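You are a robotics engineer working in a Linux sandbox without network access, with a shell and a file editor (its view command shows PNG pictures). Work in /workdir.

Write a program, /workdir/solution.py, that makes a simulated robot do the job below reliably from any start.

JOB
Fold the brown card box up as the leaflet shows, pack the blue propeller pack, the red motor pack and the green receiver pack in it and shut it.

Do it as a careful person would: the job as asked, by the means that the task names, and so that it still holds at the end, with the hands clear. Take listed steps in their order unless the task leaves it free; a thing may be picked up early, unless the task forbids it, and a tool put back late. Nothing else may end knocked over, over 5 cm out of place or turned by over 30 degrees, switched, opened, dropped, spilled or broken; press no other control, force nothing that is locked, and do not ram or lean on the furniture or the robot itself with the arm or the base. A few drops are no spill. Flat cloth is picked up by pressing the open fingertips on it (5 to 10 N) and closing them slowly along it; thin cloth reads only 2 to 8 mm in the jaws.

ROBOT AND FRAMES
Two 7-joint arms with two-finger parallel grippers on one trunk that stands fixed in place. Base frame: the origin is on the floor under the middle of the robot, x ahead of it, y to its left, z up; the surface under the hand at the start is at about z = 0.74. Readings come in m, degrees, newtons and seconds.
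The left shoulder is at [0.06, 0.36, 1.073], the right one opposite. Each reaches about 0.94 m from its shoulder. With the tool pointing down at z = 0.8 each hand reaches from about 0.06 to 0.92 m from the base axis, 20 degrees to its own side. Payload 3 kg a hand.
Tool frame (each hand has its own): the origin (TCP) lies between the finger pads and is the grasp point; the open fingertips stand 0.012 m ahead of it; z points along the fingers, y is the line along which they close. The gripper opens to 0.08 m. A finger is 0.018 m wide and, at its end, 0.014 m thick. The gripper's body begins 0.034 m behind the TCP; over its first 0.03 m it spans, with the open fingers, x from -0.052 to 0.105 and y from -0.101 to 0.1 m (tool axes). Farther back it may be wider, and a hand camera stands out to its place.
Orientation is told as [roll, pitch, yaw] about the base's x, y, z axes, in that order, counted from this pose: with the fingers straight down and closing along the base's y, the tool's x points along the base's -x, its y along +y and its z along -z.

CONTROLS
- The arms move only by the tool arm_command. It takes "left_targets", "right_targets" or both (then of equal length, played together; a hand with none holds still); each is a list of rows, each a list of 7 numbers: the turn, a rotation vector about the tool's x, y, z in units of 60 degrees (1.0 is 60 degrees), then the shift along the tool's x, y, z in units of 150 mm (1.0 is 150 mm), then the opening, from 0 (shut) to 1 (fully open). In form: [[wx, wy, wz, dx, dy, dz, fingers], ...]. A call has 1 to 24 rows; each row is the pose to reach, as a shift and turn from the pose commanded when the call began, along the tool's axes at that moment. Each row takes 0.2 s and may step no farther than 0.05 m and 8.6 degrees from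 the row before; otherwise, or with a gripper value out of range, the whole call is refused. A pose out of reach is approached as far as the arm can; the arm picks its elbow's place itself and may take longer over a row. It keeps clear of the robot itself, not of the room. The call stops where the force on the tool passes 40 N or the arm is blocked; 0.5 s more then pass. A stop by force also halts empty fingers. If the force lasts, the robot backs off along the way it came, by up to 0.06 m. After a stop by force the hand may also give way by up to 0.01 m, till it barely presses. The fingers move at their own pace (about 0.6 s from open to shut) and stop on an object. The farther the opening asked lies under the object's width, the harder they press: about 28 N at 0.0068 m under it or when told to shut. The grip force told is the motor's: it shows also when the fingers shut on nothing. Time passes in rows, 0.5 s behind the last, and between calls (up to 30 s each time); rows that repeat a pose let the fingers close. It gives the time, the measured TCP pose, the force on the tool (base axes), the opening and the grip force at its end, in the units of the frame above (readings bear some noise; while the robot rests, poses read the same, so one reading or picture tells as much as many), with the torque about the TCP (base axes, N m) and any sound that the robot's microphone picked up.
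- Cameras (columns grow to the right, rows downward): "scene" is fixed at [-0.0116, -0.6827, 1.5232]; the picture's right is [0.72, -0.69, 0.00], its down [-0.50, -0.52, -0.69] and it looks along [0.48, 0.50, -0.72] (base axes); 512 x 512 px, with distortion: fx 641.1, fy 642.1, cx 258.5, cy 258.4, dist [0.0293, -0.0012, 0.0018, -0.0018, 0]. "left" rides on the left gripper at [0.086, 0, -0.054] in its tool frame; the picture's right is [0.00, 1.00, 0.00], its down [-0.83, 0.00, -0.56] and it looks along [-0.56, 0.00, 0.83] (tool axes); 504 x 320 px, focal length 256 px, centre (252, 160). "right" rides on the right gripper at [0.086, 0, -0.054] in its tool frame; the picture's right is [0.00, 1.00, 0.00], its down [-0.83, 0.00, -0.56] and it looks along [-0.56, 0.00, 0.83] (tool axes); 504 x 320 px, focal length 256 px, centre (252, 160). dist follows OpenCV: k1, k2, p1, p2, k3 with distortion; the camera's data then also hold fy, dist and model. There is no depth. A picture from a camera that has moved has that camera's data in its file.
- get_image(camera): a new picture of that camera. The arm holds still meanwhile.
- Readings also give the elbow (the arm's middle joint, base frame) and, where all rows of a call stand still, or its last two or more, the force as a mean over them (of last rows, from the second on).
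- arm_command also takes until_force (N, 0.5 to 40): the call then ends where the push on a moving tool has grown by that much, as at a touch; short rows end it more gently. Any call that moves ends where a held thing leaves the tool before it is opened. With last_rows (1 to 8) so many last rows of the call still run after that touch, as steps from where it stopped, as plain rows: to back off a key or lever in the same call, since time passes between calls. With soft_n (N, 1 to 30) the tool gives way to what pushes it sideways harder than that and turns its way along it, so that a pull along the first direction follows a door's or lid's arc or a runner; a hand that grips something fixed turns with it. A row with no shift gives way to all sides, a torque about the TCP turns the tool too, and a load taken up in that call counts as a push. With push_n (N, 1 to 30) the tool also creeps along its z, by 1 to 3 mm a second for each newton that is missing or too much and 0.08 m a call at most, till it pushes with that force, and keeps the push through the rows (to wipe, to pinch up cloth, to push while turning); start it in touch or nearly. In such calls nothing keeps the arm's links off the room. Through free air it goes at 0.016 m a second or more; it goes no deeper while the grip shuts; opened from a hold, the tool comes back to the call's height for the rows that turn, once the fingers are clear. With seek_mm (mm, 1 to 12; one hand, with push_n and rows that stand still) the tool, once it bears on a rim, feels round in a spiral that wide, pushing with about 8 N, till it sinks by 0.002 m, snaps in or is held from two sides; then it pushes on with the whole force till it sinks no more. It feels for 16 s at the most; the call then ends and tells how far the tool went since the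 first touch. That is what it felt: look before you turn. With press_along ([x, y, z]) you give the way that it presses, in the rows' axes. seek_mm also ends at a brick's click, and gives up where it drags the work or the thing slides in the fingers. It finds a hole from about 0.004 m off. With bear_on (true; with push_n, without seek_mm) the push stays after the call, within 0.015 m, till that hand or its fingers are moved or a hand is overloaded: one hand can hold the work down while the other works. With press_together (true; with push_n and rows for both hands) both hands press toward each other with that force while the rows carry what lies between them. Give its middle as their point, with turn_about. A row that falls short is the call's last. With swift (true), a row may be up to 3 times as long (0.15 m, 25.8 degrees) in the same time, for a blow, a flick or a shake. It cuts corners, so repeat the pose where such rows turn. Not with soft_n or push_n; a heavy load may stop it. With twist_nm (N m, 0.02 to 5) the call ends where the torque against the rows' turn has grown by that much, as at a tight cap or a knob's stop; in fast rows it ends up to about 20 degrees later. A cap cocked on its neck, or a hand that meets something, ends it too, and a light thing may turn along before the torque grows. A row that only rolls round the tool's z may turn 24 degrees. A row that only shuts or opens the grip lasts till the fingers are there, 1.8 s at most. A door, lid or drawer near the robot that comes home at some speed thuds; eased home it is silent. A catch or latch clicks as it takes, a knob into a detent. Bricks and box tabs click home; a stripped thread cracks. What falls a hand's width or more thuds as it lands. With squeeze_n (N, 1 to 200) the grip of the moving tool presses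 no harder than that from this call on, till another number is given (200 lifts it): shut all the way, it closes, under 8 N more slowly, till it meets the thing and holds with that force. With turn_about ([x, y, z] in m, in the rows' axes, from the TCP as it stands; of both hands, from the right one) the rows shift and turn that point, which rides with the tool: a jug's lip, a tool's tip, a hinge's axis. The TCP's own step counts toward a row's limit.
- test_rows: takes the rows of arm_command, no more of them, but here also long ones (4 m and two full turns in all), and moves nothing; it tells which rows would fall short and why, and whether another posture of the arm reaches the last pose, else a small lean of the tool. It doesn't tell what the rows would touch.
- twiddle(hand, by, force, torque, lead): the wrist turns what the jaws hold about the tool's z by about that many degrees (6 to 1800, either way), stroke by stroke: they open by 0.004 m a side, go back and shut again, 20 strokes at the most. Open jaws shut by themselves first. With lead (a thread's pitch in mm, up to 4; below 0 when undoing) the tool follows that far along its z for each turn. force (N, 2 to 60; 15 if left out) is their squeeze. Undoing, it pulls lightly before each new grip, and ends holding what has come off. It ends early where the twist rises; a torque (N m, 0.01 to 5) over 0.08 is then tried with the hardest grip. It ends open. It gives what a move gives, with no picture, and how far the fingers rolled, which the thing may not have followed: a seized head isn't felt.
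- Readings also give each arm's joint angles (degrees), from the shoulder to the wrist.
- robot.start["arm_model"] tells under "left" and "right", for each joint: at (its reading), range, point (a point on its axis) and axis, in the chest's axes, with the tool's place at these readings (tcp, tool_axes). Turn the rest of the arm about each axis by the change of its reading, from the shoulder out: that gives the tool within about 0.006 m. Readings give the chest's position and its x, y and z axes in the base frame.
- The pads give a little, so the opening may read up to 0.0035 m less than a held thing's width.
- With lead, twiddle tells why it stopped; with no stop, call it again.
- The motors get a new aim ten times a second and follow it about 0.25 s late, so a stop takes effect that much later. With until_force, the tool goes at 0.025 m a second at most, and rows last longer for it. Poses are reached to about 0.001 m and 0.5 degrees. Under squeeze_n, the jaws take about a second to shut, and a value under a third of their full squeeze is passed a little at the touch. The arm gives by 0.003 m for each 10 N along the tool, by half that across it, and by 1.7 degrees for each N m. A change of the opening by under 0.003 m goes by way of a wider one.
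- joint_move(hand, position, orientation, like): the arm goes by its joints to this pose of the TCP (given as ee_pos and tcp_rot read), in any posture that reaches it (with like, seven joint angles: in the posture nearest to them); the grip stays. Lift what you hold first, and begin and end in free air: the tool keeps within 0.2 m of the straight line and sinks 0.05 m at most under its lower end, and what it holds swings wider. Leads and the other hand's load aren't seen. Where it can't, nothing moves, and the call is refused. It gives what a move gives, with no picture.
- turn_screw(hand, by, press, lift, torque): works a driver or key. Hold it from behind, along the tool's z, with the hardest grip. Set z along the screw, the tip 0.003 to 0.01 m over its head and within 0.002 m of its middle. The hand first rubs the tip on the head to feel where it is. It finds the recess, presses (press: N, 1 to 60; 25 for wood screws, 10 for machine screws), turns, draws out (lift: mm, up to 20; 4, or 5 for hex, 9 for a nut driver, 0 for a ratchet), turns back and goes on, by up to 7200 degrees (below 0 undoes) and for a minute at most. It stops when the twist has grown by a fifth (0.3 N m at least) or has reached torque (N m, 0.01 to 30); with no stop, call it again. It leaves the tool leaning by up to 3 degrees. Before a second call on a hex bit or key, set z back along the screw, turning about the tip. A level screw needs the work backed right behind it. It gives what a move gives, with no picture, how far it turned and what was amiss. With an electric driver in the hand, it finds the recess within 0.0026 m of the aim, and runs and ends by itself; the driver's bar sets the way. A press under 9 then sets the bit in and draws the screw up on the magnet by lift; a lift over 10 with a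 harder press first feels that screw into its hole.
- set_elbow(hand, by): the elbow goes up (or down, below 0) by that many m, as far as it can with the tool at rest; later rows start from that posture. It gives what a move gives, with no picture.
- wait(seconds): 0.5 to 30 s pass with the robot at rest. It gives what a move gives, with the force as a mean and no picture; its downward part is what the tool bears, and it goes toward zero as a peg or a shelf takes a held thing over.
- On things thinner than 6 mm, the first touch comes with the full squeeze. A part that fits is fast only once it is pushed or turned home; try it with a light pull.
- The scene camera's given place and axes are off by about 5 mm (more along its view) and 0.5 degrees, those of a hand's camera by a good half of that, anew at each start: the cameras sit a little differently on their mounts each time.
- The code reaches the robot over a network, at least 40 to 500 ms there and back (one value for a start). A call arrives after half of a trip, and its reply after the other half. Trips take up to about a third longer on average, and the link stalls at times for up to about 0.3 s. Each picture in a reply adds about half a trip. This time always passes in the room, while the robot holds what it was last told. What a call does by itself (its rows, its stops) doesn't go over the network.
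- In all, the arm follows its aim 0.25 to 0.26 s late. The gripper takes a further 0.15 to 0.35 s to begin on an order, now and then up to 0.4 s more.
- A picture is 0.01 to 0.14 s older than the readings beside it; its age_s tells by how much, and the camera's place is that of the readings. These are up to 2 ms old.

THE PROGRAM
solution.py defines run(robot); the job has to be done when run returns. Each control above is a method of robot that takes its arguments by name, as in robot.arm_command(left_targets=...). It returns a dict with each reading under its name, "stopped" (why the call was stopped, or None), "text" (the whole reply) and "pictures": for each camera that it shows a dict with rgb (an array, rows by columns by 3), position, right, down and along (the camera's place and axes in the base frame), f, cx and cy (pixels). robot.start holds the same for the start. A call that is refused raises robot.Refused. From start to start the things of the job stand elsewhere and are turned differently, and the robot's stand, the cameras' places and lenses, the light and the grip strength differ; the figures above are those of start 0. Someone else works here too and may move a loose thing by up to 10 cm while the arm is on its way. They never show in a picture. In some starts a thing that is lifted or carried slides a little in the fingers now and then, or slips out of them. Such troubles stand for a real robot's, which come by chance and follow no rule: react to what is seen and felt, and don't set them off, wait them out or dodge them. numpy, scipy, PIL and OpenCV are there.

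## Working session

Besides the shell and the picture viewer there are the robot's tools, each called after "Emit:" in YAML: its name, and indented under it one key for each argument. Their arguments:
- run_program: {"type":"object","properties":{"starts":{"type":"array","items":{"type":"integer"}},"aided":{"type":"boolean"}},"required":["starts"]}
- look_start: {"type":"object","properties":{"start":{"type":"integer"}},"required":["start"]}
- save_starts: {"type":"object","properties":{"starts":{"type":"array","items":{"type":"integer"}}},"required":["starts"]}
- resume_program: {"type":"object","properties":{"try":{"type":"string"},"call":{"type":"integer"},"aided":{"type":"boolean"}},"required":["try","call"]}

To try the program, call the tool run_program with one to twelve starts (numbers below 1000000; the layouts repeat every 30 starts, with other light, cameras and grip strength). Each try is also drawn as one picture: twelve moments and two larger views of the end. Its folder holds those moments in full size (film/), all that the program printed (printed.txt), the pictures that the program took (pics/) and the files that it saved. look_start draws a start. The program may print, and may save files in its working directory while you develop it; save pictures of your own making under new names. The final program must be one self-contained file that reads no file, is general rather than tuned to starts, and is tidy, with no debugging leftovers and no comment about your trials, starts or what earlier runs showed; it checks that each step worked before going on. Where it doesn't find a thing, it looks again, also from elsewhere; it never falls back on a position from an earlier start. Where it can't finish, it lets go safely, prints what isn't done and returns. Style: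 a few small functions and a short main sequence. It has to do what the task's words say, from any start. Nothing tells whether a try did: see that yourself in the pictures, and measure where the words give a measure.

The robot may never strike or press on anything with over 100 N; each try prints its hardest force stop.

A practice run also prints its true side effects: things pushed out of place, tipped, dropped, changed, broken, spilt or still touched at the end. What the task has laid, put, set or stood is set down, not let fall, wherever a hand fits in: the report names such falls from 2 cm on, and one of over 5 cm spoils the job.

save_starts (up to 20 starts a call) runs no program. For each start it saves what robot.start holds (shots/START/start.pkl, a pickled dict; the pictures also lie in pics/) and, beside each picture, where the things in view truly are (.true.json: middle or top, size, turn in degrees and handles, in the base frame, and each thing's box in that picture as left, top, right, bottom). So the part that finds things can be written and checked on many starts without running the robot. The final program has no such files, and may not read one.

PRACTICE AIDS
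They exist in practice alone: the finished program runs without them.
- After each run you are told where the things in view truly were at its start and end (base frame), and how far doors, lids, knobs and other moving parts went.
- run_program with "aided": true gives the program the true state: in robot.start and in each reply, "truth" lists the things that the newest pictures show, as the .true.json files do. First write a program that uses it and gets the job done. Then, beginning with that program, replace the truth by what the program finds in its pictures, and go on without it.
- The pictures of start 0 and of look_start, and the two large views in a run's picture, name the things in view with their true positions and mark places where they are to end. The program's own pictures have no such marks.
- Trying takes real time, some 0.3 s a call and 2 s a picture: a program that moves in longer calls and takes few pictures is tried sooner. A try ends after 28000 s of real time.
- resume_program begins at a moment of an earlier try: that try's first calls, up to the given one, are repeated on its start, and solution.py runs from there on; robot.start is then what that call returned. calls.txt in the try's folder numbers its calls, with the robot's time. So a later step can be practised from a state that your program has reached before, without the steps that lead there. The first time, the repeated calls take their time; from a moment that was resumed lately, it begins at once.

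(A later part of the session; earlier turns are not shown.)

```bash
cd /workdir; cat src/fold.py
```

```text
# ---------------------------------------------------------------- folding

CARD, WALL, SIDE_X, WALL_Y, EAR_Y = 3.0, 51.0, 71.5, 86.5, 83.3
INNER_Y, LID, WING_X, WING, FLAP = 144.4, 162.9, 67.2, 43.3, 43.2
ACROSS = {"left": -90, "right": 90}
AWAY = {"left": 1, "right": -1}
OTHER = {"left": "right", "right": "left"}
LANE = {"left": 100, "right": -190}
SIDES, ENDS = ((1, "far"), (-1, "near")), ((1, "front"), (-1, "back"))
SHOULDER = {"left": (60, 360), "right": (60, -360)}
HIGH, GIVE, STARTED = 170.0, 0.37, 13
LEAFLET, TABLE_LEFT, TABLE_BACK = 420.0, 392.0, 185.0


def fingertips(pose):
    return pose.place + 12 * pose.axes[:, 2]


def level(pose, height):
    """The pose straight over or under this one with the fingertips at that height."""
    return pose._replace(place=pose.place + (0, 0, TABLE + height - fingertips(pose)[2]), pace=45)


def raised(pose, height):
    return max(pose._replace(pace=45), level(pose, height), key=lambda choice: choice.place[2])


def drawn_in(box, pose):
    """The pose brought toward the robot till the wrist may rise without meeting the shelf over the table's back."""
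    return pose._replace(place=pose.place - (max(0, pose.place[0] - box.origin[0] - 130), 0, 0))


def travel(arms, box, height=CLEAR, **goals):
    """Brings the hands up, apart and over their new poses, so that they only turn where they are clear of each other."""
    def aside(hand, pose):
        x, y, z = box.local(pose.place)
        return pose._replace(place=box.point(np.clip(x, -20, 80), AWAY[hand] * max(AWAY[hand] * y, abs(LANE[hand])), z))

    paths = {}
    for hand, goal in goals.items():
        low, goal = raised(arms.aim[hand], CLEAR), raised(goal, height)
        start = raised(drawn_in(box, low), height)
        paths[hand] = [arms.shifted(hand, (0, 0, 8), pace=8), low, drawn_in(box, low), start, aside(hand, start), aside(hand, goal), goal]
    arms.both(**paths)


def pinning(spot, z=CARD, gap=80, lean=-22):
    """The pose that touches the card at `spot` and height z, with the wrist leaning out of the way."""
    return spot.tip(0, 0, z + 0.15 * abs(lean), 0, gap, (lean, 0))


def pin(arms, box, hand, touch, ready, force=(0, 0, 28), height=CLEAR):
    """Presses the box down at the pose `touch` till that hand bears `force`, while the other hand comes over the pose `ready`."""
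    travel(arms, box, height, **{hand: touch, OTHER[hand]: ready})
    steps = ((25, 45), (4, 11), (-1, 1.3), (-GIVE * (force[2] - 7), 2.5))
    arms.go(hand, *[touch._replace(place=touch.place + (0, 0, z), pace=pace) for z, pace in steps], rest=2)
    for _ in range(4):
        excess = arms.force(hand) - force
        if (np.abs(excess) > (4, 4, 2.5)).any():
            arms.go(hand, arms.shifted(hand, GIVE * np.clip(excess, -10, 10) * (0.8, 0.8, 1)), rest=2)


def pin_end(arms, box, hand, y, ready, force=28, height=CLEAR, **how):
    pin(arms, box, hand, pinning(box.sub(0, y, ACROSS[hand]), **how), ready, (-2, 0, force), height)


def lowered(pose):
    return [pose._replace(place=pose.place + (0, 0, z), pace=pace) for z, pace in ((18, 45), (4, 8), (0, 2))]


def square_blank(arms, box, goal):
    """Pushes the flat blank sideways to `goal` by its edges, with one finger at each end."""
    front, back = (np.sign(goal.local(box.point(0, y))[0]) for y in (158, -325))
    choices = [(69, -325, 0)] if back > 0 else [(-69, -325, 25), (-130, -105, 25)][:1 if box.fold["near side"] > STARTED else 2]
    spots = {"left": (front * (SIDE_X + 9), 158, -24 * (goal.local(box.point(0, 158))[0] > 40)),
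             "right": max(choices, key=lambda spot: np.linalg.norm(box.point(*spot[:2])[:2] - SHOULDER["right"]))}
    starts = {hand: box.tip(x + 9 * np.sign(x), y + 5 * AWAY[hand], 1.5 + 0.155 * abs(lean), lean=(lean, 0))
              for hand, (x, y, lean) in spots.items()}
    travel(arms, box, **starts)
    arms.both(**{hand: lowered(start) for hand, start in starts.items()})
    arms.both(**{hand: [goal.tip(x, y, 1.5 + 0.155 * abs(lean), lean=(lean, 0), pace=8)] for hand, (x, y, lean) in spots.items()})


def shove_blank(arms, box, way):
    """Pushes the flat blank lengthwise by the end of its flap."""
    def fingers(y, z):
        return box.tip(0, y - WALL_Y - WALL - LID - FLAP, z, ACROSS["right"], 60, (0, -4), (-9, 0), 12)

    travel(arms, box, left=box.tip(0, 200, HIGH), right=fingers(-10, 0))
    arms.go("right", *lowered(fingers(-10, 2.5)), rest=1)
    height = 2.5
    for y in (*np.linspace(-6, way, 2 + int(way / 30)), way - 8):
        height += np.clip(max(TABLE + 1.3 - fingertips(arms.pose("right"))[2], GIVE * (arms.force("right")[2] - 3)), -1.5, 1.5)
        arms.go("right", fingers(y, height), rest=1)


def lift_edge(arms, hand, hinge, finger, length, force):
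    """Slides a fingertip up to a flat panel's free edge, pushes it toward its crease and lifts it by friction.

    `finger` makes a pose of the tip's distance from the crease and its height.  Tells whether the edge was felt up to the top.
    """
    def go(*steps):
        poses = [finger(x, z)._replace(pace=pace) for x, z, pace in steps]
        arms.go(hand, *[pose._replace(place=pose.place + (0, 0, low)) for pose in poses], rest=2)
        return arms.force(hand) @ hinge.axes

    depth, low = -7.5, 1.5
    push, _, bearing = go((length + 6, 20, 45), (length + 6, 3, 8), (length + 6, 0, 1.5))
    while push < force:
        depth, low = depth + 1.5, low + np.clip(max(GIVE * (bearing - 2.5), TABLE + 0.8 - fingertips(arms.pose(hand))[2]), -1.5, 1.5)
        if depth > 22:
            raise Trouble("the card's edge was not felt")
        push, _, bearing = go((length - depth, 0, 1.5))
    arc = [polar(length, tilt) - (depth - np.interp(tilt, (20, 50), (0, push / 3.5 - 2)), 0) for tilt in np.linspace(3, 50, 14)]
    return go(*[(x, z, 40) for x, z in arc])[0] > 3


def crack(arms, box, hand, touch, hinge, yaw, length, force):
    """Starts a fold with the side of the shut fingers while the other hand pins the card, and tells whether it was felt to give."""
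    def finger(x, z):
        return hinge.tip(x, 0, z, yaw, 0, (np.clip(z / 2 - 4, -2, 12), 0), (polar(9, yaw)[0], 0), 6)

    pin(arms, box, OTHER[hand], touch, finger(length + 6, 0), hinge.axes @ (-force / 3, 0, 30))
    felt = lift_edge(arms, hand, hinge, finger, length, force)
    arms.go(hand, *[finger(*polar(length, tilt) - (0, 2)) for tilt in np.linspace(50, 15, 7)], finger(length + 8, 10))
    return felt


def crack_across(arms, box, side, x, y, length):
    """Starts a fold at the far or the near side, pinning the card in line with the push."""
    if side > 0:
        return crack(arms, box, "right", pinning(box.sub(-35, y + 25), lean=-20), box.sub(x, y - 20), 0, length, 16)
    return crack(arms, box, "left", pinning(box.sub(35, y - 25), lean=25), box.sub(-x, y + 20, 180), 180, length, 16)


def crease(arms, box, hand, touch, side, hinge, y, length, angle, lean=0):
    """Folds a started panel at one side over to `angle` with a finger's pad, and lets it spring back."""
    def pad(x, z, pace=40):
        return box.tip(side * (hinge + x - 25), y, z + 0.15 * lean, ACROSS[hand], 50, (0, lean * AWAY[hand]), pace=pace)

    def pushing(tilt, pace=8):
        along = polar(length - 1.2, tilt) - (0, 10.8) if tilt < 90 else polar(length - 12, tilt)
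        return pad(*along + polar(CARD / 2, tilt - 90) + (0, CARD / 2), pace)

    pin(arms, box, OTHER[hand], touch, pad(length + 5, 0))
    arms.go(hand, pad(length + 5, 26), pad(length + 5, 7, 8))
    for part in np.array_split(np.arange(angle, 16, -8)[::-1], 2):
        arms.go(hand, *[pushing(tilt) for tilt in part], rest=1)
    arms.go(hand, pad(12, length - 8, 12), pad(12, 70))


def start_side(arms, box, side):
    return crack_across(arms, box, side, SIDE_X, 0, WALL)


def fold_side(arms, box, side):
    crease(arms, box, "left", pinning(box.sub(0, -155, ACROSS["right"])), side, SIDE_X, 20, WALL, 130)


def fold_ear(arms, box, side, end):
    """Sweeps one ear round and then pinches it toward its side wall, so that it comes to rest square."""
    def jaws(x, y, gap, z=35, pace=40):
        return box.tip(side * x, end * y, z, ACROSS[hand], gap, (0, 10 * AWAY[hand]), pace=pace)

    def behind(angle, z=35):
        hinge, radius = np.interp(angle, (110, 130), (78, SIDE_X)), np.interp(angle, (25, 70), (48, 40))
        along, facing = polar(1, 90 + angle), polar(1, angle)
        x, y = (hinge, EAR_Y) + radius * along + (CARD / 2 + np.abs(facing) @ (7, 9)) * facing
        gap = np.interp(angle, (35, 88, 108, 128, 145, 165), (0, 60, 60, 46, 33, 20))
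        return jaws(x + 7 + gap / 2, y, gap, z)

    hand, pinned = ("left", -155) if end > 0 else ("left", -250) if side < 0 else ("right", 177)
    pin_end(arms, box, OTHER[hand], pinned, jaws(117, 131, 0))
    arms.go(hand, jaws(117, 131, 0, pace=20), jaws(97, 131, 0, pace=10), *map(behind, (5, 20, 35, *np.linspace(41, 88, 9))), rest=2)
    arms.go(hand, *map(behind, np.linspace(94, 160, 12)), *[jaws(68, 47, gap) for gap in (20, 20, 15)], rest=2)
    arms.go(hand, *map(behind, np.linspace(155, 85, 8)), behind(85), behind(85, z=85))


def raise_front(arms, box):
    """Stands the front wall up by its far edge and lets it spring back."""
    def finger(y, z, lean=0, pace=8):
        return box.tip(0, y, z, ACROSS["left"], 0, (0, lean), (-9, 0), pace)

    def around(radius, angle, lower=0):
        return finger(*(WALL_Y, CARD / 2 - lower) + polar(radius, angle), np.interp(angle, (25, 55, 95), (0, 15, 36)), 16)

    crack(arms, box, "left", pinning(box.sub(0, -26, ACROSS["right"]), lean=-10), box.sub(0, 133, 90), 180, 61, 8)
    arms.go("left", finger(199, 7), finger(187, 10), *[around(np.interp(a, (15, 25, 40), (102, 98, 97)), a, 12) for a in range(17, 56, 3)], rest=1)
    arms.go("left", *[around(86, a) for a in range(54, 100, 5)], rest=1)
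    arms.go("left", *[around(88, a) for a in (85, 70, 55)], finger(160, 60, 15, 16), finger(184, 60, 10, 16), finger(190, 110, 0, 16))


def on_ears(box, angle, over=0, pace=4):
    """The right hand's pose on the two back ears when the side walls stand at that angle."""
    x, z = polar(42, angle) + polar(45, angle + 90)
    return box.tip(0, -84, z + over - np.interp(angle, (60, 90), (1.5, 3)), ACROSS["right"], 2 * (SIDE_X + x - 14), (0, -20), pace=pace)


def hold_sides(arms, box):
    """Draws both back ears down and together till the side walls stand upright."""
    arms.go("right", on_ears(box, 60, 16, 15), *[on_ears(box, angle) for angle in np.linspace(60, 90.5, 14)], rest=3)
    _, y, z = box.local(fingertips(arms.pose("right")))
    if arms.force("right")[2] < 6 or abs(z - 0.36 * (y + EAR_Y) - 45.4) > 2.5:
        raise Trouble("the side walls did not come upright")


def roll_front(arms, box):
    """Rolls the front wall over the ears and pinches its two halves together, while the right hand holds the side walls."""
    def jaws(inner, outer, z, pace=8):
        return box.tip(0, (inner + outer) / 2, z, 0, outer - inner, pace=pace)

    def leading(y, z, pace=8):
        return jaws(y + 14, y + 74, z, pace)

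    def closing(*steps):
        return [jaws(*step) for step in steps for _ in range(2)]

    travel(arms, box, 110, left=leading(190, 0), right=on_ears(box, 60))
    hold_sides(arms, box)
    arms.go("left", leading(190, 52, 20), *[leading(*(WALL_Y, CARD / 2) + polar(max(89, 105 - a / 4), a)) for a in range(34, 91, 7)], rest=1)
    arms.go("left", *[leading(*p) for p in ((75, 90), (62, 89), (50, 87), (40, 83), (31, 76), (26, 68), (25, 61), (25, 56))], rest=1)
    arms.go("left", *closing((41.5, 95, 48), (45, 93, 41), (50, 91, 35), (54, 90, 28), (54, 90, 20), (54, 90, 12)), rest=2)
    arms.both(left=closing((59, 90, 12), (64, 90, 13), (69, 90, 15), (74, 90, 17), (78, 89, 19), (EAR_Y, EAR_Y, 19)),
              right=[on_ears(box, 90.5, 3), on_ears(box, 88.5, 5.5)], rest=2)
    arms.go("right", on_ears(box, 88.5, 30, 8))


def lock_front(arms, box):
    """Rolls the front wall in and presses on it with the palm till both tabs click; the fingers' opening steers the tabs to their slots."""
    def jaws(gap, z):
        return box.tip(0, EAR_Y, z, 0, gap, pace=2)

    roll_front(arms, box)
    for steps in (((8.6, 18), (8.6, 4), (8.6, -1)), ((13, 11), (0, 12), (7.8, 12), (7.8, 4), (7.8, -1)),
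                  ((13, 11), (10, 6), (6, 5), (0, 4), (9, -1))) * 2:
        for step in steps:
            if arms.clicks < 2:
                arms.go("left", jaws(*step), rest=3)
    arms.go("left", jaws(28, 8), rest=3)
    if arms.clicks < 2:
        raise Trouble("the front wall's tabs did not click home")


def slide(arms, box, goal):
    """Draws the tray to `goal` by its front wall."""
    def jaws(frame, gap, pace=40):
        return frame.tip(0, EAR_Y, 30, 0, gap, pace=pace)

    travel(arms, box, left=jaws(box, 36))
    arms.go("left", jaws(box, 36, 15))
    if not 5 < arms.grip("left", 0, 15) < 16:
        raise Trouble("the front wall is not in the fingers")
    arms.go("left", jaws(goal, 0, 12), rest=2)
    arms.grip("left", 36)


def start_wing(arms, box, side):
    return crack_across(arms, box, side, WING_X, -236, WING)


def fold_wing(arms, box, side):
    if side > 0:
        crease(arms, box, "right", pinning(box.sub(0, -81, ACROSS["left"]), 49, lean=-18), 1, WING_X, -255, WING, 177, 15)
    else:
        crease(arms, box, "left", pinning(box.sub(0, -330, ACROSS["right"]), gap=70), -1, WING_X, -215, WING, 177, 17)


def lid_point(wall, lid, along, across=0):
    """Where (y, z) a point of the lid is, with the back wall and the lid folded by these angles."""
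    y, z = (WALL_Y, CARD / 2) + polar(WALL, wall) + polar(along, wall + lid) + polar(across, wall + lid + 90)
    return -y, z


def lift_lid(arms, box):
    """Lifts the lid off the table by its far wing."""
    def jaws(angle, gap, across=14, pace=15):
        return box.tip(WING_X, *lid_point(angle, 0, 125, across), ACROSS["right"], gap, (0, angle - 20), pace=pace)

    pin_end(arms, box, "left", 76, jaws(0, 40), 26, z=54, lean=-30)
    arms.go("right", jaws(0, 40), rest=1)
    if not 1 < arms.grip("right", 0, 12) < 6:
        raise Trouble("the wing is not in the fingers")
    arms.go("right", *[jaws(angle, 0) for angle in (*range(4, 61, 4), 52, 44, 36, 28, 20)], rest=1)
    arms.grip("right", 30)
    arms.go("right", jaws(20, 30, CLEAR, 30))


def raise_back(arms, box):
    """Takes the flap between the fingers, stands the back wall up by it and then creases it."""
    def fork(wall, lid, flap, heading, gap=6, out=-14, pace=15):
        y, z = lid_point(wall, lid, LID + polar(28, flap)[0], polar(28, flap)[1]) + polar(out, 180 - heading)
        return box.tip(30, y, z, 0, gap, (0, heading - 90), pace=pace)

    def turned(wall, lid, heading, **how):
        return fork(wall, lid, heading - wall - lid, heading, **how)

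    wall, lid, flap = (box.fold[name] for name in ("back wall", "lid", "flap"))
    pin_end(arms, box, "left", 76, fork(wall, lid, flap, 55, 56, 70), 26, 140, z=54, lean=-36)
    arms.go("right", fork(wall, lid, flap, 55, 56, 70, 40), fork(wall, lid, flap, 55, 56), rest=1)
    arms.go("right", *[fork(wall + (45 - wall) * k, lid + (8 - lid) * k, flap, 55, 56 - 50 * k) for k in np.linspace(0, 1, 12)], rest=2)
    arms.go("right", *[turned(a, 10, max(55, a - 5)) for a in np.linspace(48, 92, 12)], rest=2)
    arms.go("right", *[turned(a, 8, 87 + (92 - a) * 0.62) for a in np.linspace(88, 24, 12)], rest=2)
    arms.go("right", *[turned(a, 8, 110) for a in (30, 36, 42, 48, 54)], rest=1)
    arms.go("right", *[turned(a, 4, a + 55) for a in (48, 42, 36)], turned(32, 2, 87, gap=50), rest=2)
    arms.go("right", turned(32, 2, 87, gap=50, out=50, pace=30))


def on_lid(box, wall, lid, along=151, across=-CARD / 2, pace=16):
    """The right hand's pose with its fingertips on the outside of the lid."""
    return box.tip(0, *lid_point(wall, lid, along, across), ACROSS["right"], 64, (0, -50), (-9, 0), pace)


def swing_lid(arms, box):
    """Pushes the lid up and over with the right hand, and holds it ajar."""
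    def pushing(swing, *place):
        lid = max(box.fold["lid"], np.interp(swing, (35, 65), (0, 10)), swing - 91)
        return on_lid(box, swing - lid, lid, *place)

    swing = box.fold["back wall"] + box.fold["lid"] - 8
    behind = pushing(swing + 8, 250, 25, 40)
    pin_end(arms, box, "left", 78, behind, 18, 180, z=54, lean=-38)
    arms.go("right", behind, pushing(swing, 215, -CARD / 2, 30), pushing(swing), rest=1)
    arms.go("right", *map(pushing, np.linspace(swing, 133, 24)), rest=1)
    arms.go("left", arms.shifted("left", box.axes @ (0, 8, 10), pace=6), arms.shifted("left", box.axes @ (0, 70, 30), pace=20),
            box.tip(0, 170, 150, 0, 34, (0, 34)))
    arms.go("right", *[pushing(swing)._replace(pace=8) for swing in np.linspace(137, 152, 5)], rest=1)


def tuck_flap(arms, box):
    """Takes the lid over with the left hand, bends the flap in behind the front wall and presses the lid shut."""
    def astride(lid, flap, inner=(-25, -CARD / 2), pace=5):
        """One fingertip's edge is on the flap; the other is at `inner`, told along and into the lid from the flap's crease."""
        outer = polar(22, flap) + polar(CARD / 2, flap - 90)
        gap, tilt = np.linalg.norm(outer - inner), np.degrees(np.arctan2(*(outer - inner)[::-1]))
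        return box.tip(0, *lid_point(90, lid, *outer + (LID, 0)), 0, gap, (0, tilt + lid - 90), (0, gap / 2), pace)

    def pressing(lid, lean, pace=3):
        gap = astride(lid, 106).gap
        return box.tip(0, *lid_point(90, lid, LID - 25, -CARD / 2), 0, gap, (0, lean), (0, -gap / 2), pace)

    def backing(away, z=47, pace=5):
        return box.tip(0, -WALL_Y - away, z, ACROSS["right"], 64, (0, -32), (-9, 0), pace)

    arms.go("left", astride(52, 49, (7, -17.5), 30), astride(62, 52, (-1, -13.5)), rest=1)
    arms.go("right", on_lid(box, 91, 61, 120, -20), backing(20, 117, 30), backing(20, pace=20), backing(0), rest=1)
    arms.go("left", *[astride(62, 52, inner) for inner in ((-3, -17), (-5, -20.5), (-8, -23), (-25, -10))], astride(62, 52), rest=1)
    arms.go("left", *[astride(62 + 3 * k, 52 + 54 * k) for k in np.linspace(0.1, 1, 10)], rest=2)
    arms.go("left", *[astride(lid, 106, pace=3) for lid in (69, 73, 77)], rest=2)
    arms.go("left", pressing(78, 30), pressing(79.5, 24), pressing(82, 10), pressing(85, 0), pressing(89.3, -3, 2), rest=2)
    arms.both(left=[pressing(80, -3)], right=[backing(15, pace=3)])
```

```bash
cd /workdir; cat src/main.py
```

```text
# ---------------------------------------------------------------- packing

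GRIP_Z, CARRY_Z = 10, 76
GRIPPER = vec(*[(x, y, -34) for x in (-30, 30) for y in (-102, -50, 50, 102)], (-52, 0, -70), (105, -20, -40), (105, 20, -40))
Hold = namedtuple("Hold", "shift turn width")


def outline(spot):
    """Points over the rectangle that something covers on the table."""
    return vec(*[spot.point(x * spot.size[0], y * spot.size[1]) for x, y in product(np.linspace(-0.5, 0.5, 5), repeat=2)])


def distances(points, spot):
    """How far each point lies outside of that rectangle."""
    return (np.abs(spot.local(points)[:, :2]) - np.divide(spot.size[:2], 2)).max(axis=1)


def hand_at(spot, hold):
    return spot.sub(hold.shift, 0, hold.turn, (18, hold.width + 46))


def room(eyes, pack, spot, hold):
    """How much room the left hand has when it holds the pack so at that spot."""
    hand = hand_at(spot, hold)
    if not -150 < (hand.yaw + 180) % 360 - 180 < 66:
        return -100
    pose = hand.tip(0, 0, GRIP_Z)
    x, y, z = eyes.leaflet.local(pose.place + GRIPPER @ pose.axes.T).T
    taken = np.vstack([outline(hand), outline(spot)])
    walls = distances(outline(hand), eyes.box.sub(0, 0, 0, (2 * SIDE_X, 2 * WALL_Y)))
    return min(np.maximum(0.5 * z - 0.866 * x, np.abs(y) - LEAFLET / 2).min(), TABLE_BACK - x.max(),
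               np.linalg.norm(pose.place[:2] - SHOULDER["left"]) - 295, max(8 + walls.min(), 4 - walls.max()),
               *[10 + distances(taken, at).min() for other, at in eyes.packs.items() if other != pack])


def best_hold(eyes, pack):
    spot = eyes.packs[pack]
    length, width, _ = spot.size
    holds = [Hold(shift, turn, width) for shift in (0, -length / 4, length / 4) for turn in (0, 180)]
    holds += [Hold(0, turn, length) for turn in (90, -90) if length < 60]
    return max(holds, key=lambda hold: min(20, room(eyes, pack, spot, hold)) - abs(hold.shift) / 4 - hold.width / 8
               - 8 * eyes.hindered[pack, hold.shift, hold.width])


def holds_it(arms, hold):
    return abs(arms.pose("left").gap - hold.width) < 7


def find_pack(arms, eyes, pack):
    """Looks for a pack from high over several parts of the table."""
    beside = max(60, eyes.leaflet.origin[1] + 300 - eyes.box.origin[1])
    for y, lean in ((beside, 10), (beside, 24), (60, 20), (beside + 70, 14)):
        view = work_line(eyes).tip(20, y, 240, 0, 80, (lean, 0))
        arms.go("left", raised(arms.aim["left"], CARRY_Z + 20), level(view, CARRY_Z + 60), view, rest=1)
        if eyes.see_pack(pack):
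            return
    raise Trouble(f"the {pack.name} was not found")


def pick(arms, eyes, pack):
    """Comes over a pack, looks whether it is still there, grips it and lifts it."""
    for _ in range(4):
        spot = eyes.packs[pack]
        over = hand_at(spot, best_hold(eyes, pack)).tip(0, 0, CARRY_Z, gap=80)
        arms.go("left", raised(arms.aim["left"], CARRY_Z), drawn_in(eyes.box, over), over, rest=1)
        if not eyes.see_pack(pack):
            find_pack(arms, eyes, pack)
        if np.linalg.norm(eyes.packs[pack].origin - spot.origin) < 15:
            break
    else:
        raise Trouble(f"the {pack.name} does not keep its place")
    hold = best_hold(eyes, pack)
    hand, gap = hand_at(eyes.packs[pack], hold), min(80, hold.width + 14)
    arms.go("left", *[hand.tip(0, 0, z, gap=gap, pace=pace) for z, pace in ((CARRY_Z, 40), (66, 10), (30, 20))], rest=1)
    if arms.move(left=[hand.tip(0, 0, GRIP_Z, gap=gap, pace=5)], rest=1, until_force=10):
        eyes.hindered[pack, hold.shift, hold.width] += 1
        raise Trouble(f"the fingers met something on their way round the {pack.name}")
    arms.grip("left", 0)
    if holds_it(arms, hold):
        arms.go("left", level(arms.aim["left"], 36)._replace(pace=10))
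    if not holds_it(arms, hold):
        raise Trouble(f"the {pack.name} is not in the fingers")
    return hold


def set_down(arms, eyes, pack, hold, spot, height):
    """Carries the held pack at `height` to the spot, lowers it till it stands, lets go and looks where it is."""
    def at(z, pace):
        return hand_at(spot, hold).tip(0, 0, z, pace=pace)

    arms.go("left", raised(arms.aim["left"], height)._replace(pace=20), at(height, 25), rest=1)
    if not holds_it(arms, hold):
        raise Trouble(f"the {pack.name} slipped out of the fingers")
    arms.move(left=[at(GRIP_Z + 14, 10), at(GRIP_Z - 2, 3)], rest=1, until_force=6)
    arms.grip("left", hold.width + 7)
    arms.go("left", raised(arms.aim["left"], CARRY_Z)._replace(pace=20))
    if not eyes.see_pack(pack):
        find_pack(arms, eyes, pack)


def in_tray(eyes, pack):
    """Whether the pack lies on the tray's floor, clear of the lid's wings and flap and of the room that the next packs need."""
    floor, corners = eyes.box.sub(0, -3, 0, (127, 152)), outline(eyes.packs[pack])
    needed = [eyes.box.sub(*later.berth, 0, vec(*later.size) + (0, 30, 0)) for later in PACKS[PACKS.index(pack) + 1:]
              if distances(outline(eyes.packs[later]), floor).max() > 0]
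    return distances(corners, floor).max() < 0 and all(distances(corners, spot).min() > 0 for spot in needed)


def stow(arms, eyes, pack):
    """Lays a pack in its berth; a long one that had to be taken by its ends goes to the tray's middle first, for a new grip."""
    arms.go("right", eyes.box.tip(40, -350, HIGH + 45, 0, 80, (24, -10)))
    hold = pick(arms, eyes, pack)
    place = pack.berth if hold.width < 50 else (0, 0)
    set_down(arms, eyes, pack, hold, eyes.box.sub(*place, -hold.turn, eyes.packs[pack].size), CARRY_Z)


def in_the_way(spot, lane):
    return any(distances(outline(spot), part).min() < 0 for part in lane)


def put_aside(arms, eyes, pack, lane):
    """Moves a pack to a free spot beside the leaflet where each pack can still be gripped."""
    def ease(spot):
        eyes.packs[pack] = spot
        return sum(min(17, room(eyes, each, at, hold if each == pack else best_hold(eyes, each))) for each, at in eyes.packs.items())

    hold, start = pick(arms, eyes, pack), eyes.packs[pack]
    spots = [eyes.leaflet.sub(x, y, yaw - hold.turn, start.size)
             for yaw, x, y in product((-90, 0), range(50, -121, -10), range(280, 381, 10))]
    spots = [spot for spot in spots if not in_the_way(spot, lane) and eyes.leaflet.local(outline(spot))[:, 1].max() < TABLE_LEFT]
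    eyes.packs[pack] = max(spots, key=ease, default=start)
    set_down(arms, eyes, pack, hold, eyes.packs[pack], CARRY_Z if eyes.box.fold["far side"] > STARTED else 42)


def clear_lane(arms, eyes, goal, parts):
    """Tells whether the box's way to `goal` is free, or else moves a pack out of it; `parts` are the room that the box needs."""
    way = ((eyes.box.toward(goal, 0.5), 44), (goal, 0))
    lane = [frame.sub(0, 0, 0, np.subtract(part, less)) for frame, less in way for part in parts]
    for pack in sorted(PACKS, key=lambda pack: -eyes.packs[pack].origin[0]):
        if in_the_way(eyes.packs[pack], lane):
            put_aside(arms, eyes, pack, lane)
            return False
    return True


# ---------------------------------------------------------------- the job

BLANK_ROOM, TRAY_ROOM = ((275, 312), (205, 456)), ((190, 256),)


def work_line(eyes):
    """The box's place brought onto the line, in front of the leaflet, along which the hands have room all round it."""
    return Frame(eyes.leaflet.origin[0] - 188, eyes.box.origin[1], 0)


def blank_goal(eyes):
    """Where both arms reach all round the blank, and it needs the least room from the packs."""
    x = work_line(eyes).origin[0]
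    corners = np.vstack([outline(spot) for spot in eyes.packs.values()])
    free = min(corners[np.abs(corners[:, 0] - x) < 105, 1], default=1000) - 234
    return Frame(x, max(np.interp(x, (366, 414, 464, 514), (-90, -150, -180, -160)), min(eyes.box.origin[1], free, -20)), 0)


def blank_error(eyes):
    goal = blank_goal(eyes)
    return max(abs(goal.local(eyes.box.point(0, y))[0]) for y in (158, -325)), goal.local(eyes.box.origin)[1]


def blank_placed(eyes):
    (across, along), slack = blank_error(eyes), 3 if eyes.box.fold["far side"] > STARTED else 1
    return eyes.box.fold["front wall"] > 20 or (across < 7 * slack and -12 * slack < along < 8 * slack)


def place_blank(arms, eyes):
    box, goal, (across, along) = eyes.box, blank_goal(eyes), blank_error(eyes)
    if not clear_lane(arms, eyes, goal, BLANK_ROOM):
        return
    if across < 20 and along < -12:
        shove_blank(arms, box, -along)
    else:
        square_blank(arms, box, goal.sub(0, min(along, 0)))


def tray_goal(eyes):
    """Where both arms reach the lid."""
    x = work_line(eyes).origin[0]
    return Frame(x, max(np.interp(x, (380, 410, 464, 514), (15, -90, -100, -70)), eyes.box.origin[1]), 0)


def tray_placed(eyes):
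    error = max(np.linalg.norm(tray_goal(eyes).local(eyes.box.point(0, y)) - (0, y, 0)) for y in (0, -300))
    return eyes.box.fold["back wall"] > 25 or error < (30 if eyes.box.fold["far wing"] > STARTED else 14)


def place_tray(arms, eyes):
    goal = tray_goal(eyes)
    if clear_lane(arms, eyes, goal, TRAY_ROOM):
        slide(arms, eyes.box, goal)


def shut(arms, eyes):
    swing_lid(arms, eyes.box)
    if not eyes.see_box({"back wall": 91, "lid": 61}, ["left"]):
        raise Trouble("the box was not seen with its lid ajar")
    tuck_flap(arms, eyes.box)


Step = namedtuple("Step", "name act done expect tries", defaults=[{}, 3])


def folding(act, args, least, expect):
    """A step that is done once the first panel in `expect` stands at that angle at least."""
    panel = next(iter(expect))
    return Step(f"fold the {panel} to {expect[panel]} degrees", lambda arms, eyes: act(arms, eyes.box, *args),
                lambda eyes: eyes.box.fold[panel] > least, expect)


TRAY = [Step("lay the blank straight", place_blank, blank_placed, tries=12),
        *[folding(start_side, [side], STARTED, {f"{name} side": 19}) for side, name in SIDES],
        *[folding(fold_side, [side], 50, {f"{name} side": 63}) for side, name in SIDES],
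        *[folding(fold_ear, [side, end], 60, {f"{name} {part} ear": 90}) for end, part in ENDS for side, name in SIDES[::-1]],
        folding(raise_front, [], 21, {"front wall": 33, "wall top": 17, "inner wall": 4})]
LOCK = [Step("lock the front wall", lambda arms, eyes: lock_front(arms, eyes.box), lambda eyes: eyes.arms.clicks > 1 and eyes.box.fold["front wall"] > 82,
             {"front wall": 90, "wall top": 85, "inner wall": 95, "far side": 90, "near side": 90}, 2)]
COVER = [Step("draw the tray along", place_tray, tray_placed, tries=7),
         *[folding(start_wing, [side], STARTED, {f"{name} wing": 19}) for side, name in SIDES],
         *[folding(fold_wing, [side], 70, {f"{name} wing": 90}) for side, name in SIDES],
         folding(lift_lid, [], 6, {"back wall": 12}),
         folding(raise_back, [], 25, {"back wall": 33, "flap": 49})]
PACKING = [Step(f"pack the {pack.name}", partial(stow, pack=pack), partial(in_tray, pack=pack), tries=5) for pack in PACKS]
SHUTTING = [Step("shut the lid", shut, lambda eyes: eyes.box.fold["lid"] > 82, {"back wall": 88, "lid": 91, "flap": 87})]


def let_go(arms):
    """Sets down a pack that is still held, and opens the fingers a little where they hold something."""
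    if arms.aim["left"].gap == 0 and arms.pose("left").gap > 14:
        arms.move(left=[level(arms.aim["left"], GRIP_Z - 2)._replace(pace=8)], until_force=6)
    for hand in HANDS:
        gap = arms.pose(hand).gap
        arms.move(**{hand: [arms.shifted(hand, gap=min(80, gap + 14) if gap > 0.8 else 0)]}, rest=1, squeeze_n=200)


def stand_back(arms, eyes, lid_up=False, higher=0):
    """Brings the hands to where their cameras see the whole box."""
    line, (height, view) = work_line(eyes), (HIGH + 20, HIGH + 45) if lid_up else (CLEAR, HIGH)
    travel(arms, line, height, **{hand: line.tip(22, LANE[hand], view + higher, 0, 80, (24, 0)) for hand in HANDS})
    for hand in HANDS:
        arms.unwind(hand)


def look_over(arms, eyes, expect):
    """Stands back and looks at the box, if need be again and from higher up."""
    for higher in (0, 10, 70, 130):
        try:
            stand_back(arms, eyes, max(eyes.box.fold["back wall"], expect.get("back wall", 0)) > 6, higher)
            if eyes.see_box(expect):
                return
        except Trouble as trouble:
            print(f"While standing back: {trouble}")
    raise Trouble("the box was not found")


def work(arms, eyes, steps):
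    """Does the first step that is not done yet and looks at the outcome, unless it was felt, till all are done."""
    tries = Counter()
    while step := next((step for step in steps if not step.done(eyes)), None):
        tries[step.name] += 1
        if tries[step.name] > step.tries:
            raise Trouble(f"could not {step.name}")
        try:
            felt = step.act(arms, eyes)
        except Trouble as trouble:
            print(f"While trying to {step.name}: {trouble}")
            felt = let_go(arms)
        eyes.believe(eyes.folded(step.expect if felt else {}))
        look_over(arms, eyes, {} if felt else step.expect)


def survey(arms, eyes):
    """Finds the things from high up, and then views the blank from two more ways with each hand to set the cameras right."""
    for y in (-60, -10, -110, -60):
        high = {hand: Frame(390, y, 0).tip(0, 1.15 * LANE[hand], 290, 0, 80, (20, 0)) for hand in HANDS}
        arms.both(**{hand: [arms.shifted(hand, (420 - arms.aim[hand].place[0], 0, 0)), high[hand]] for hand in HANDS}, rest=1)
        if not eyes.find_things(views := eyes.views()):
            continue
        arms.both(**{hand: [work_line(eyes).tip(25, LANE[hand], HIGH - 30, ACROSS[hand], 80)] for hand in HANDS}, rest=1)
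        views += eyes.views()
        stand_back(arms, eyes)
        if eyes.find_things(views + eyes.views()):
            break
    else:
        raise Trouble("the blank and the leaflet were not found")
    for pack in PACKS:
        if pack not in eyes.packs:
            find_pack(arms, eyes, pack)


def run(robot):
    arms = Arms(robot)
    eyes = Eyes(arms)
    try:
        survey(arms, eyes)
        for steps in (TRAY, LOCK, COVER, PACKING, SHUTTING):
            work(arms, eyes, steps)
        print("The box is folded, packed and shut.")
    except (Trouble, robot.Refused) as trouble:
        let_go(arms)
        arms.move(**{hand: [raised(arms.aim[hand], CLEAR + 30)] for hand in HANDS})
        print("The job is not finished:", trouble)
```

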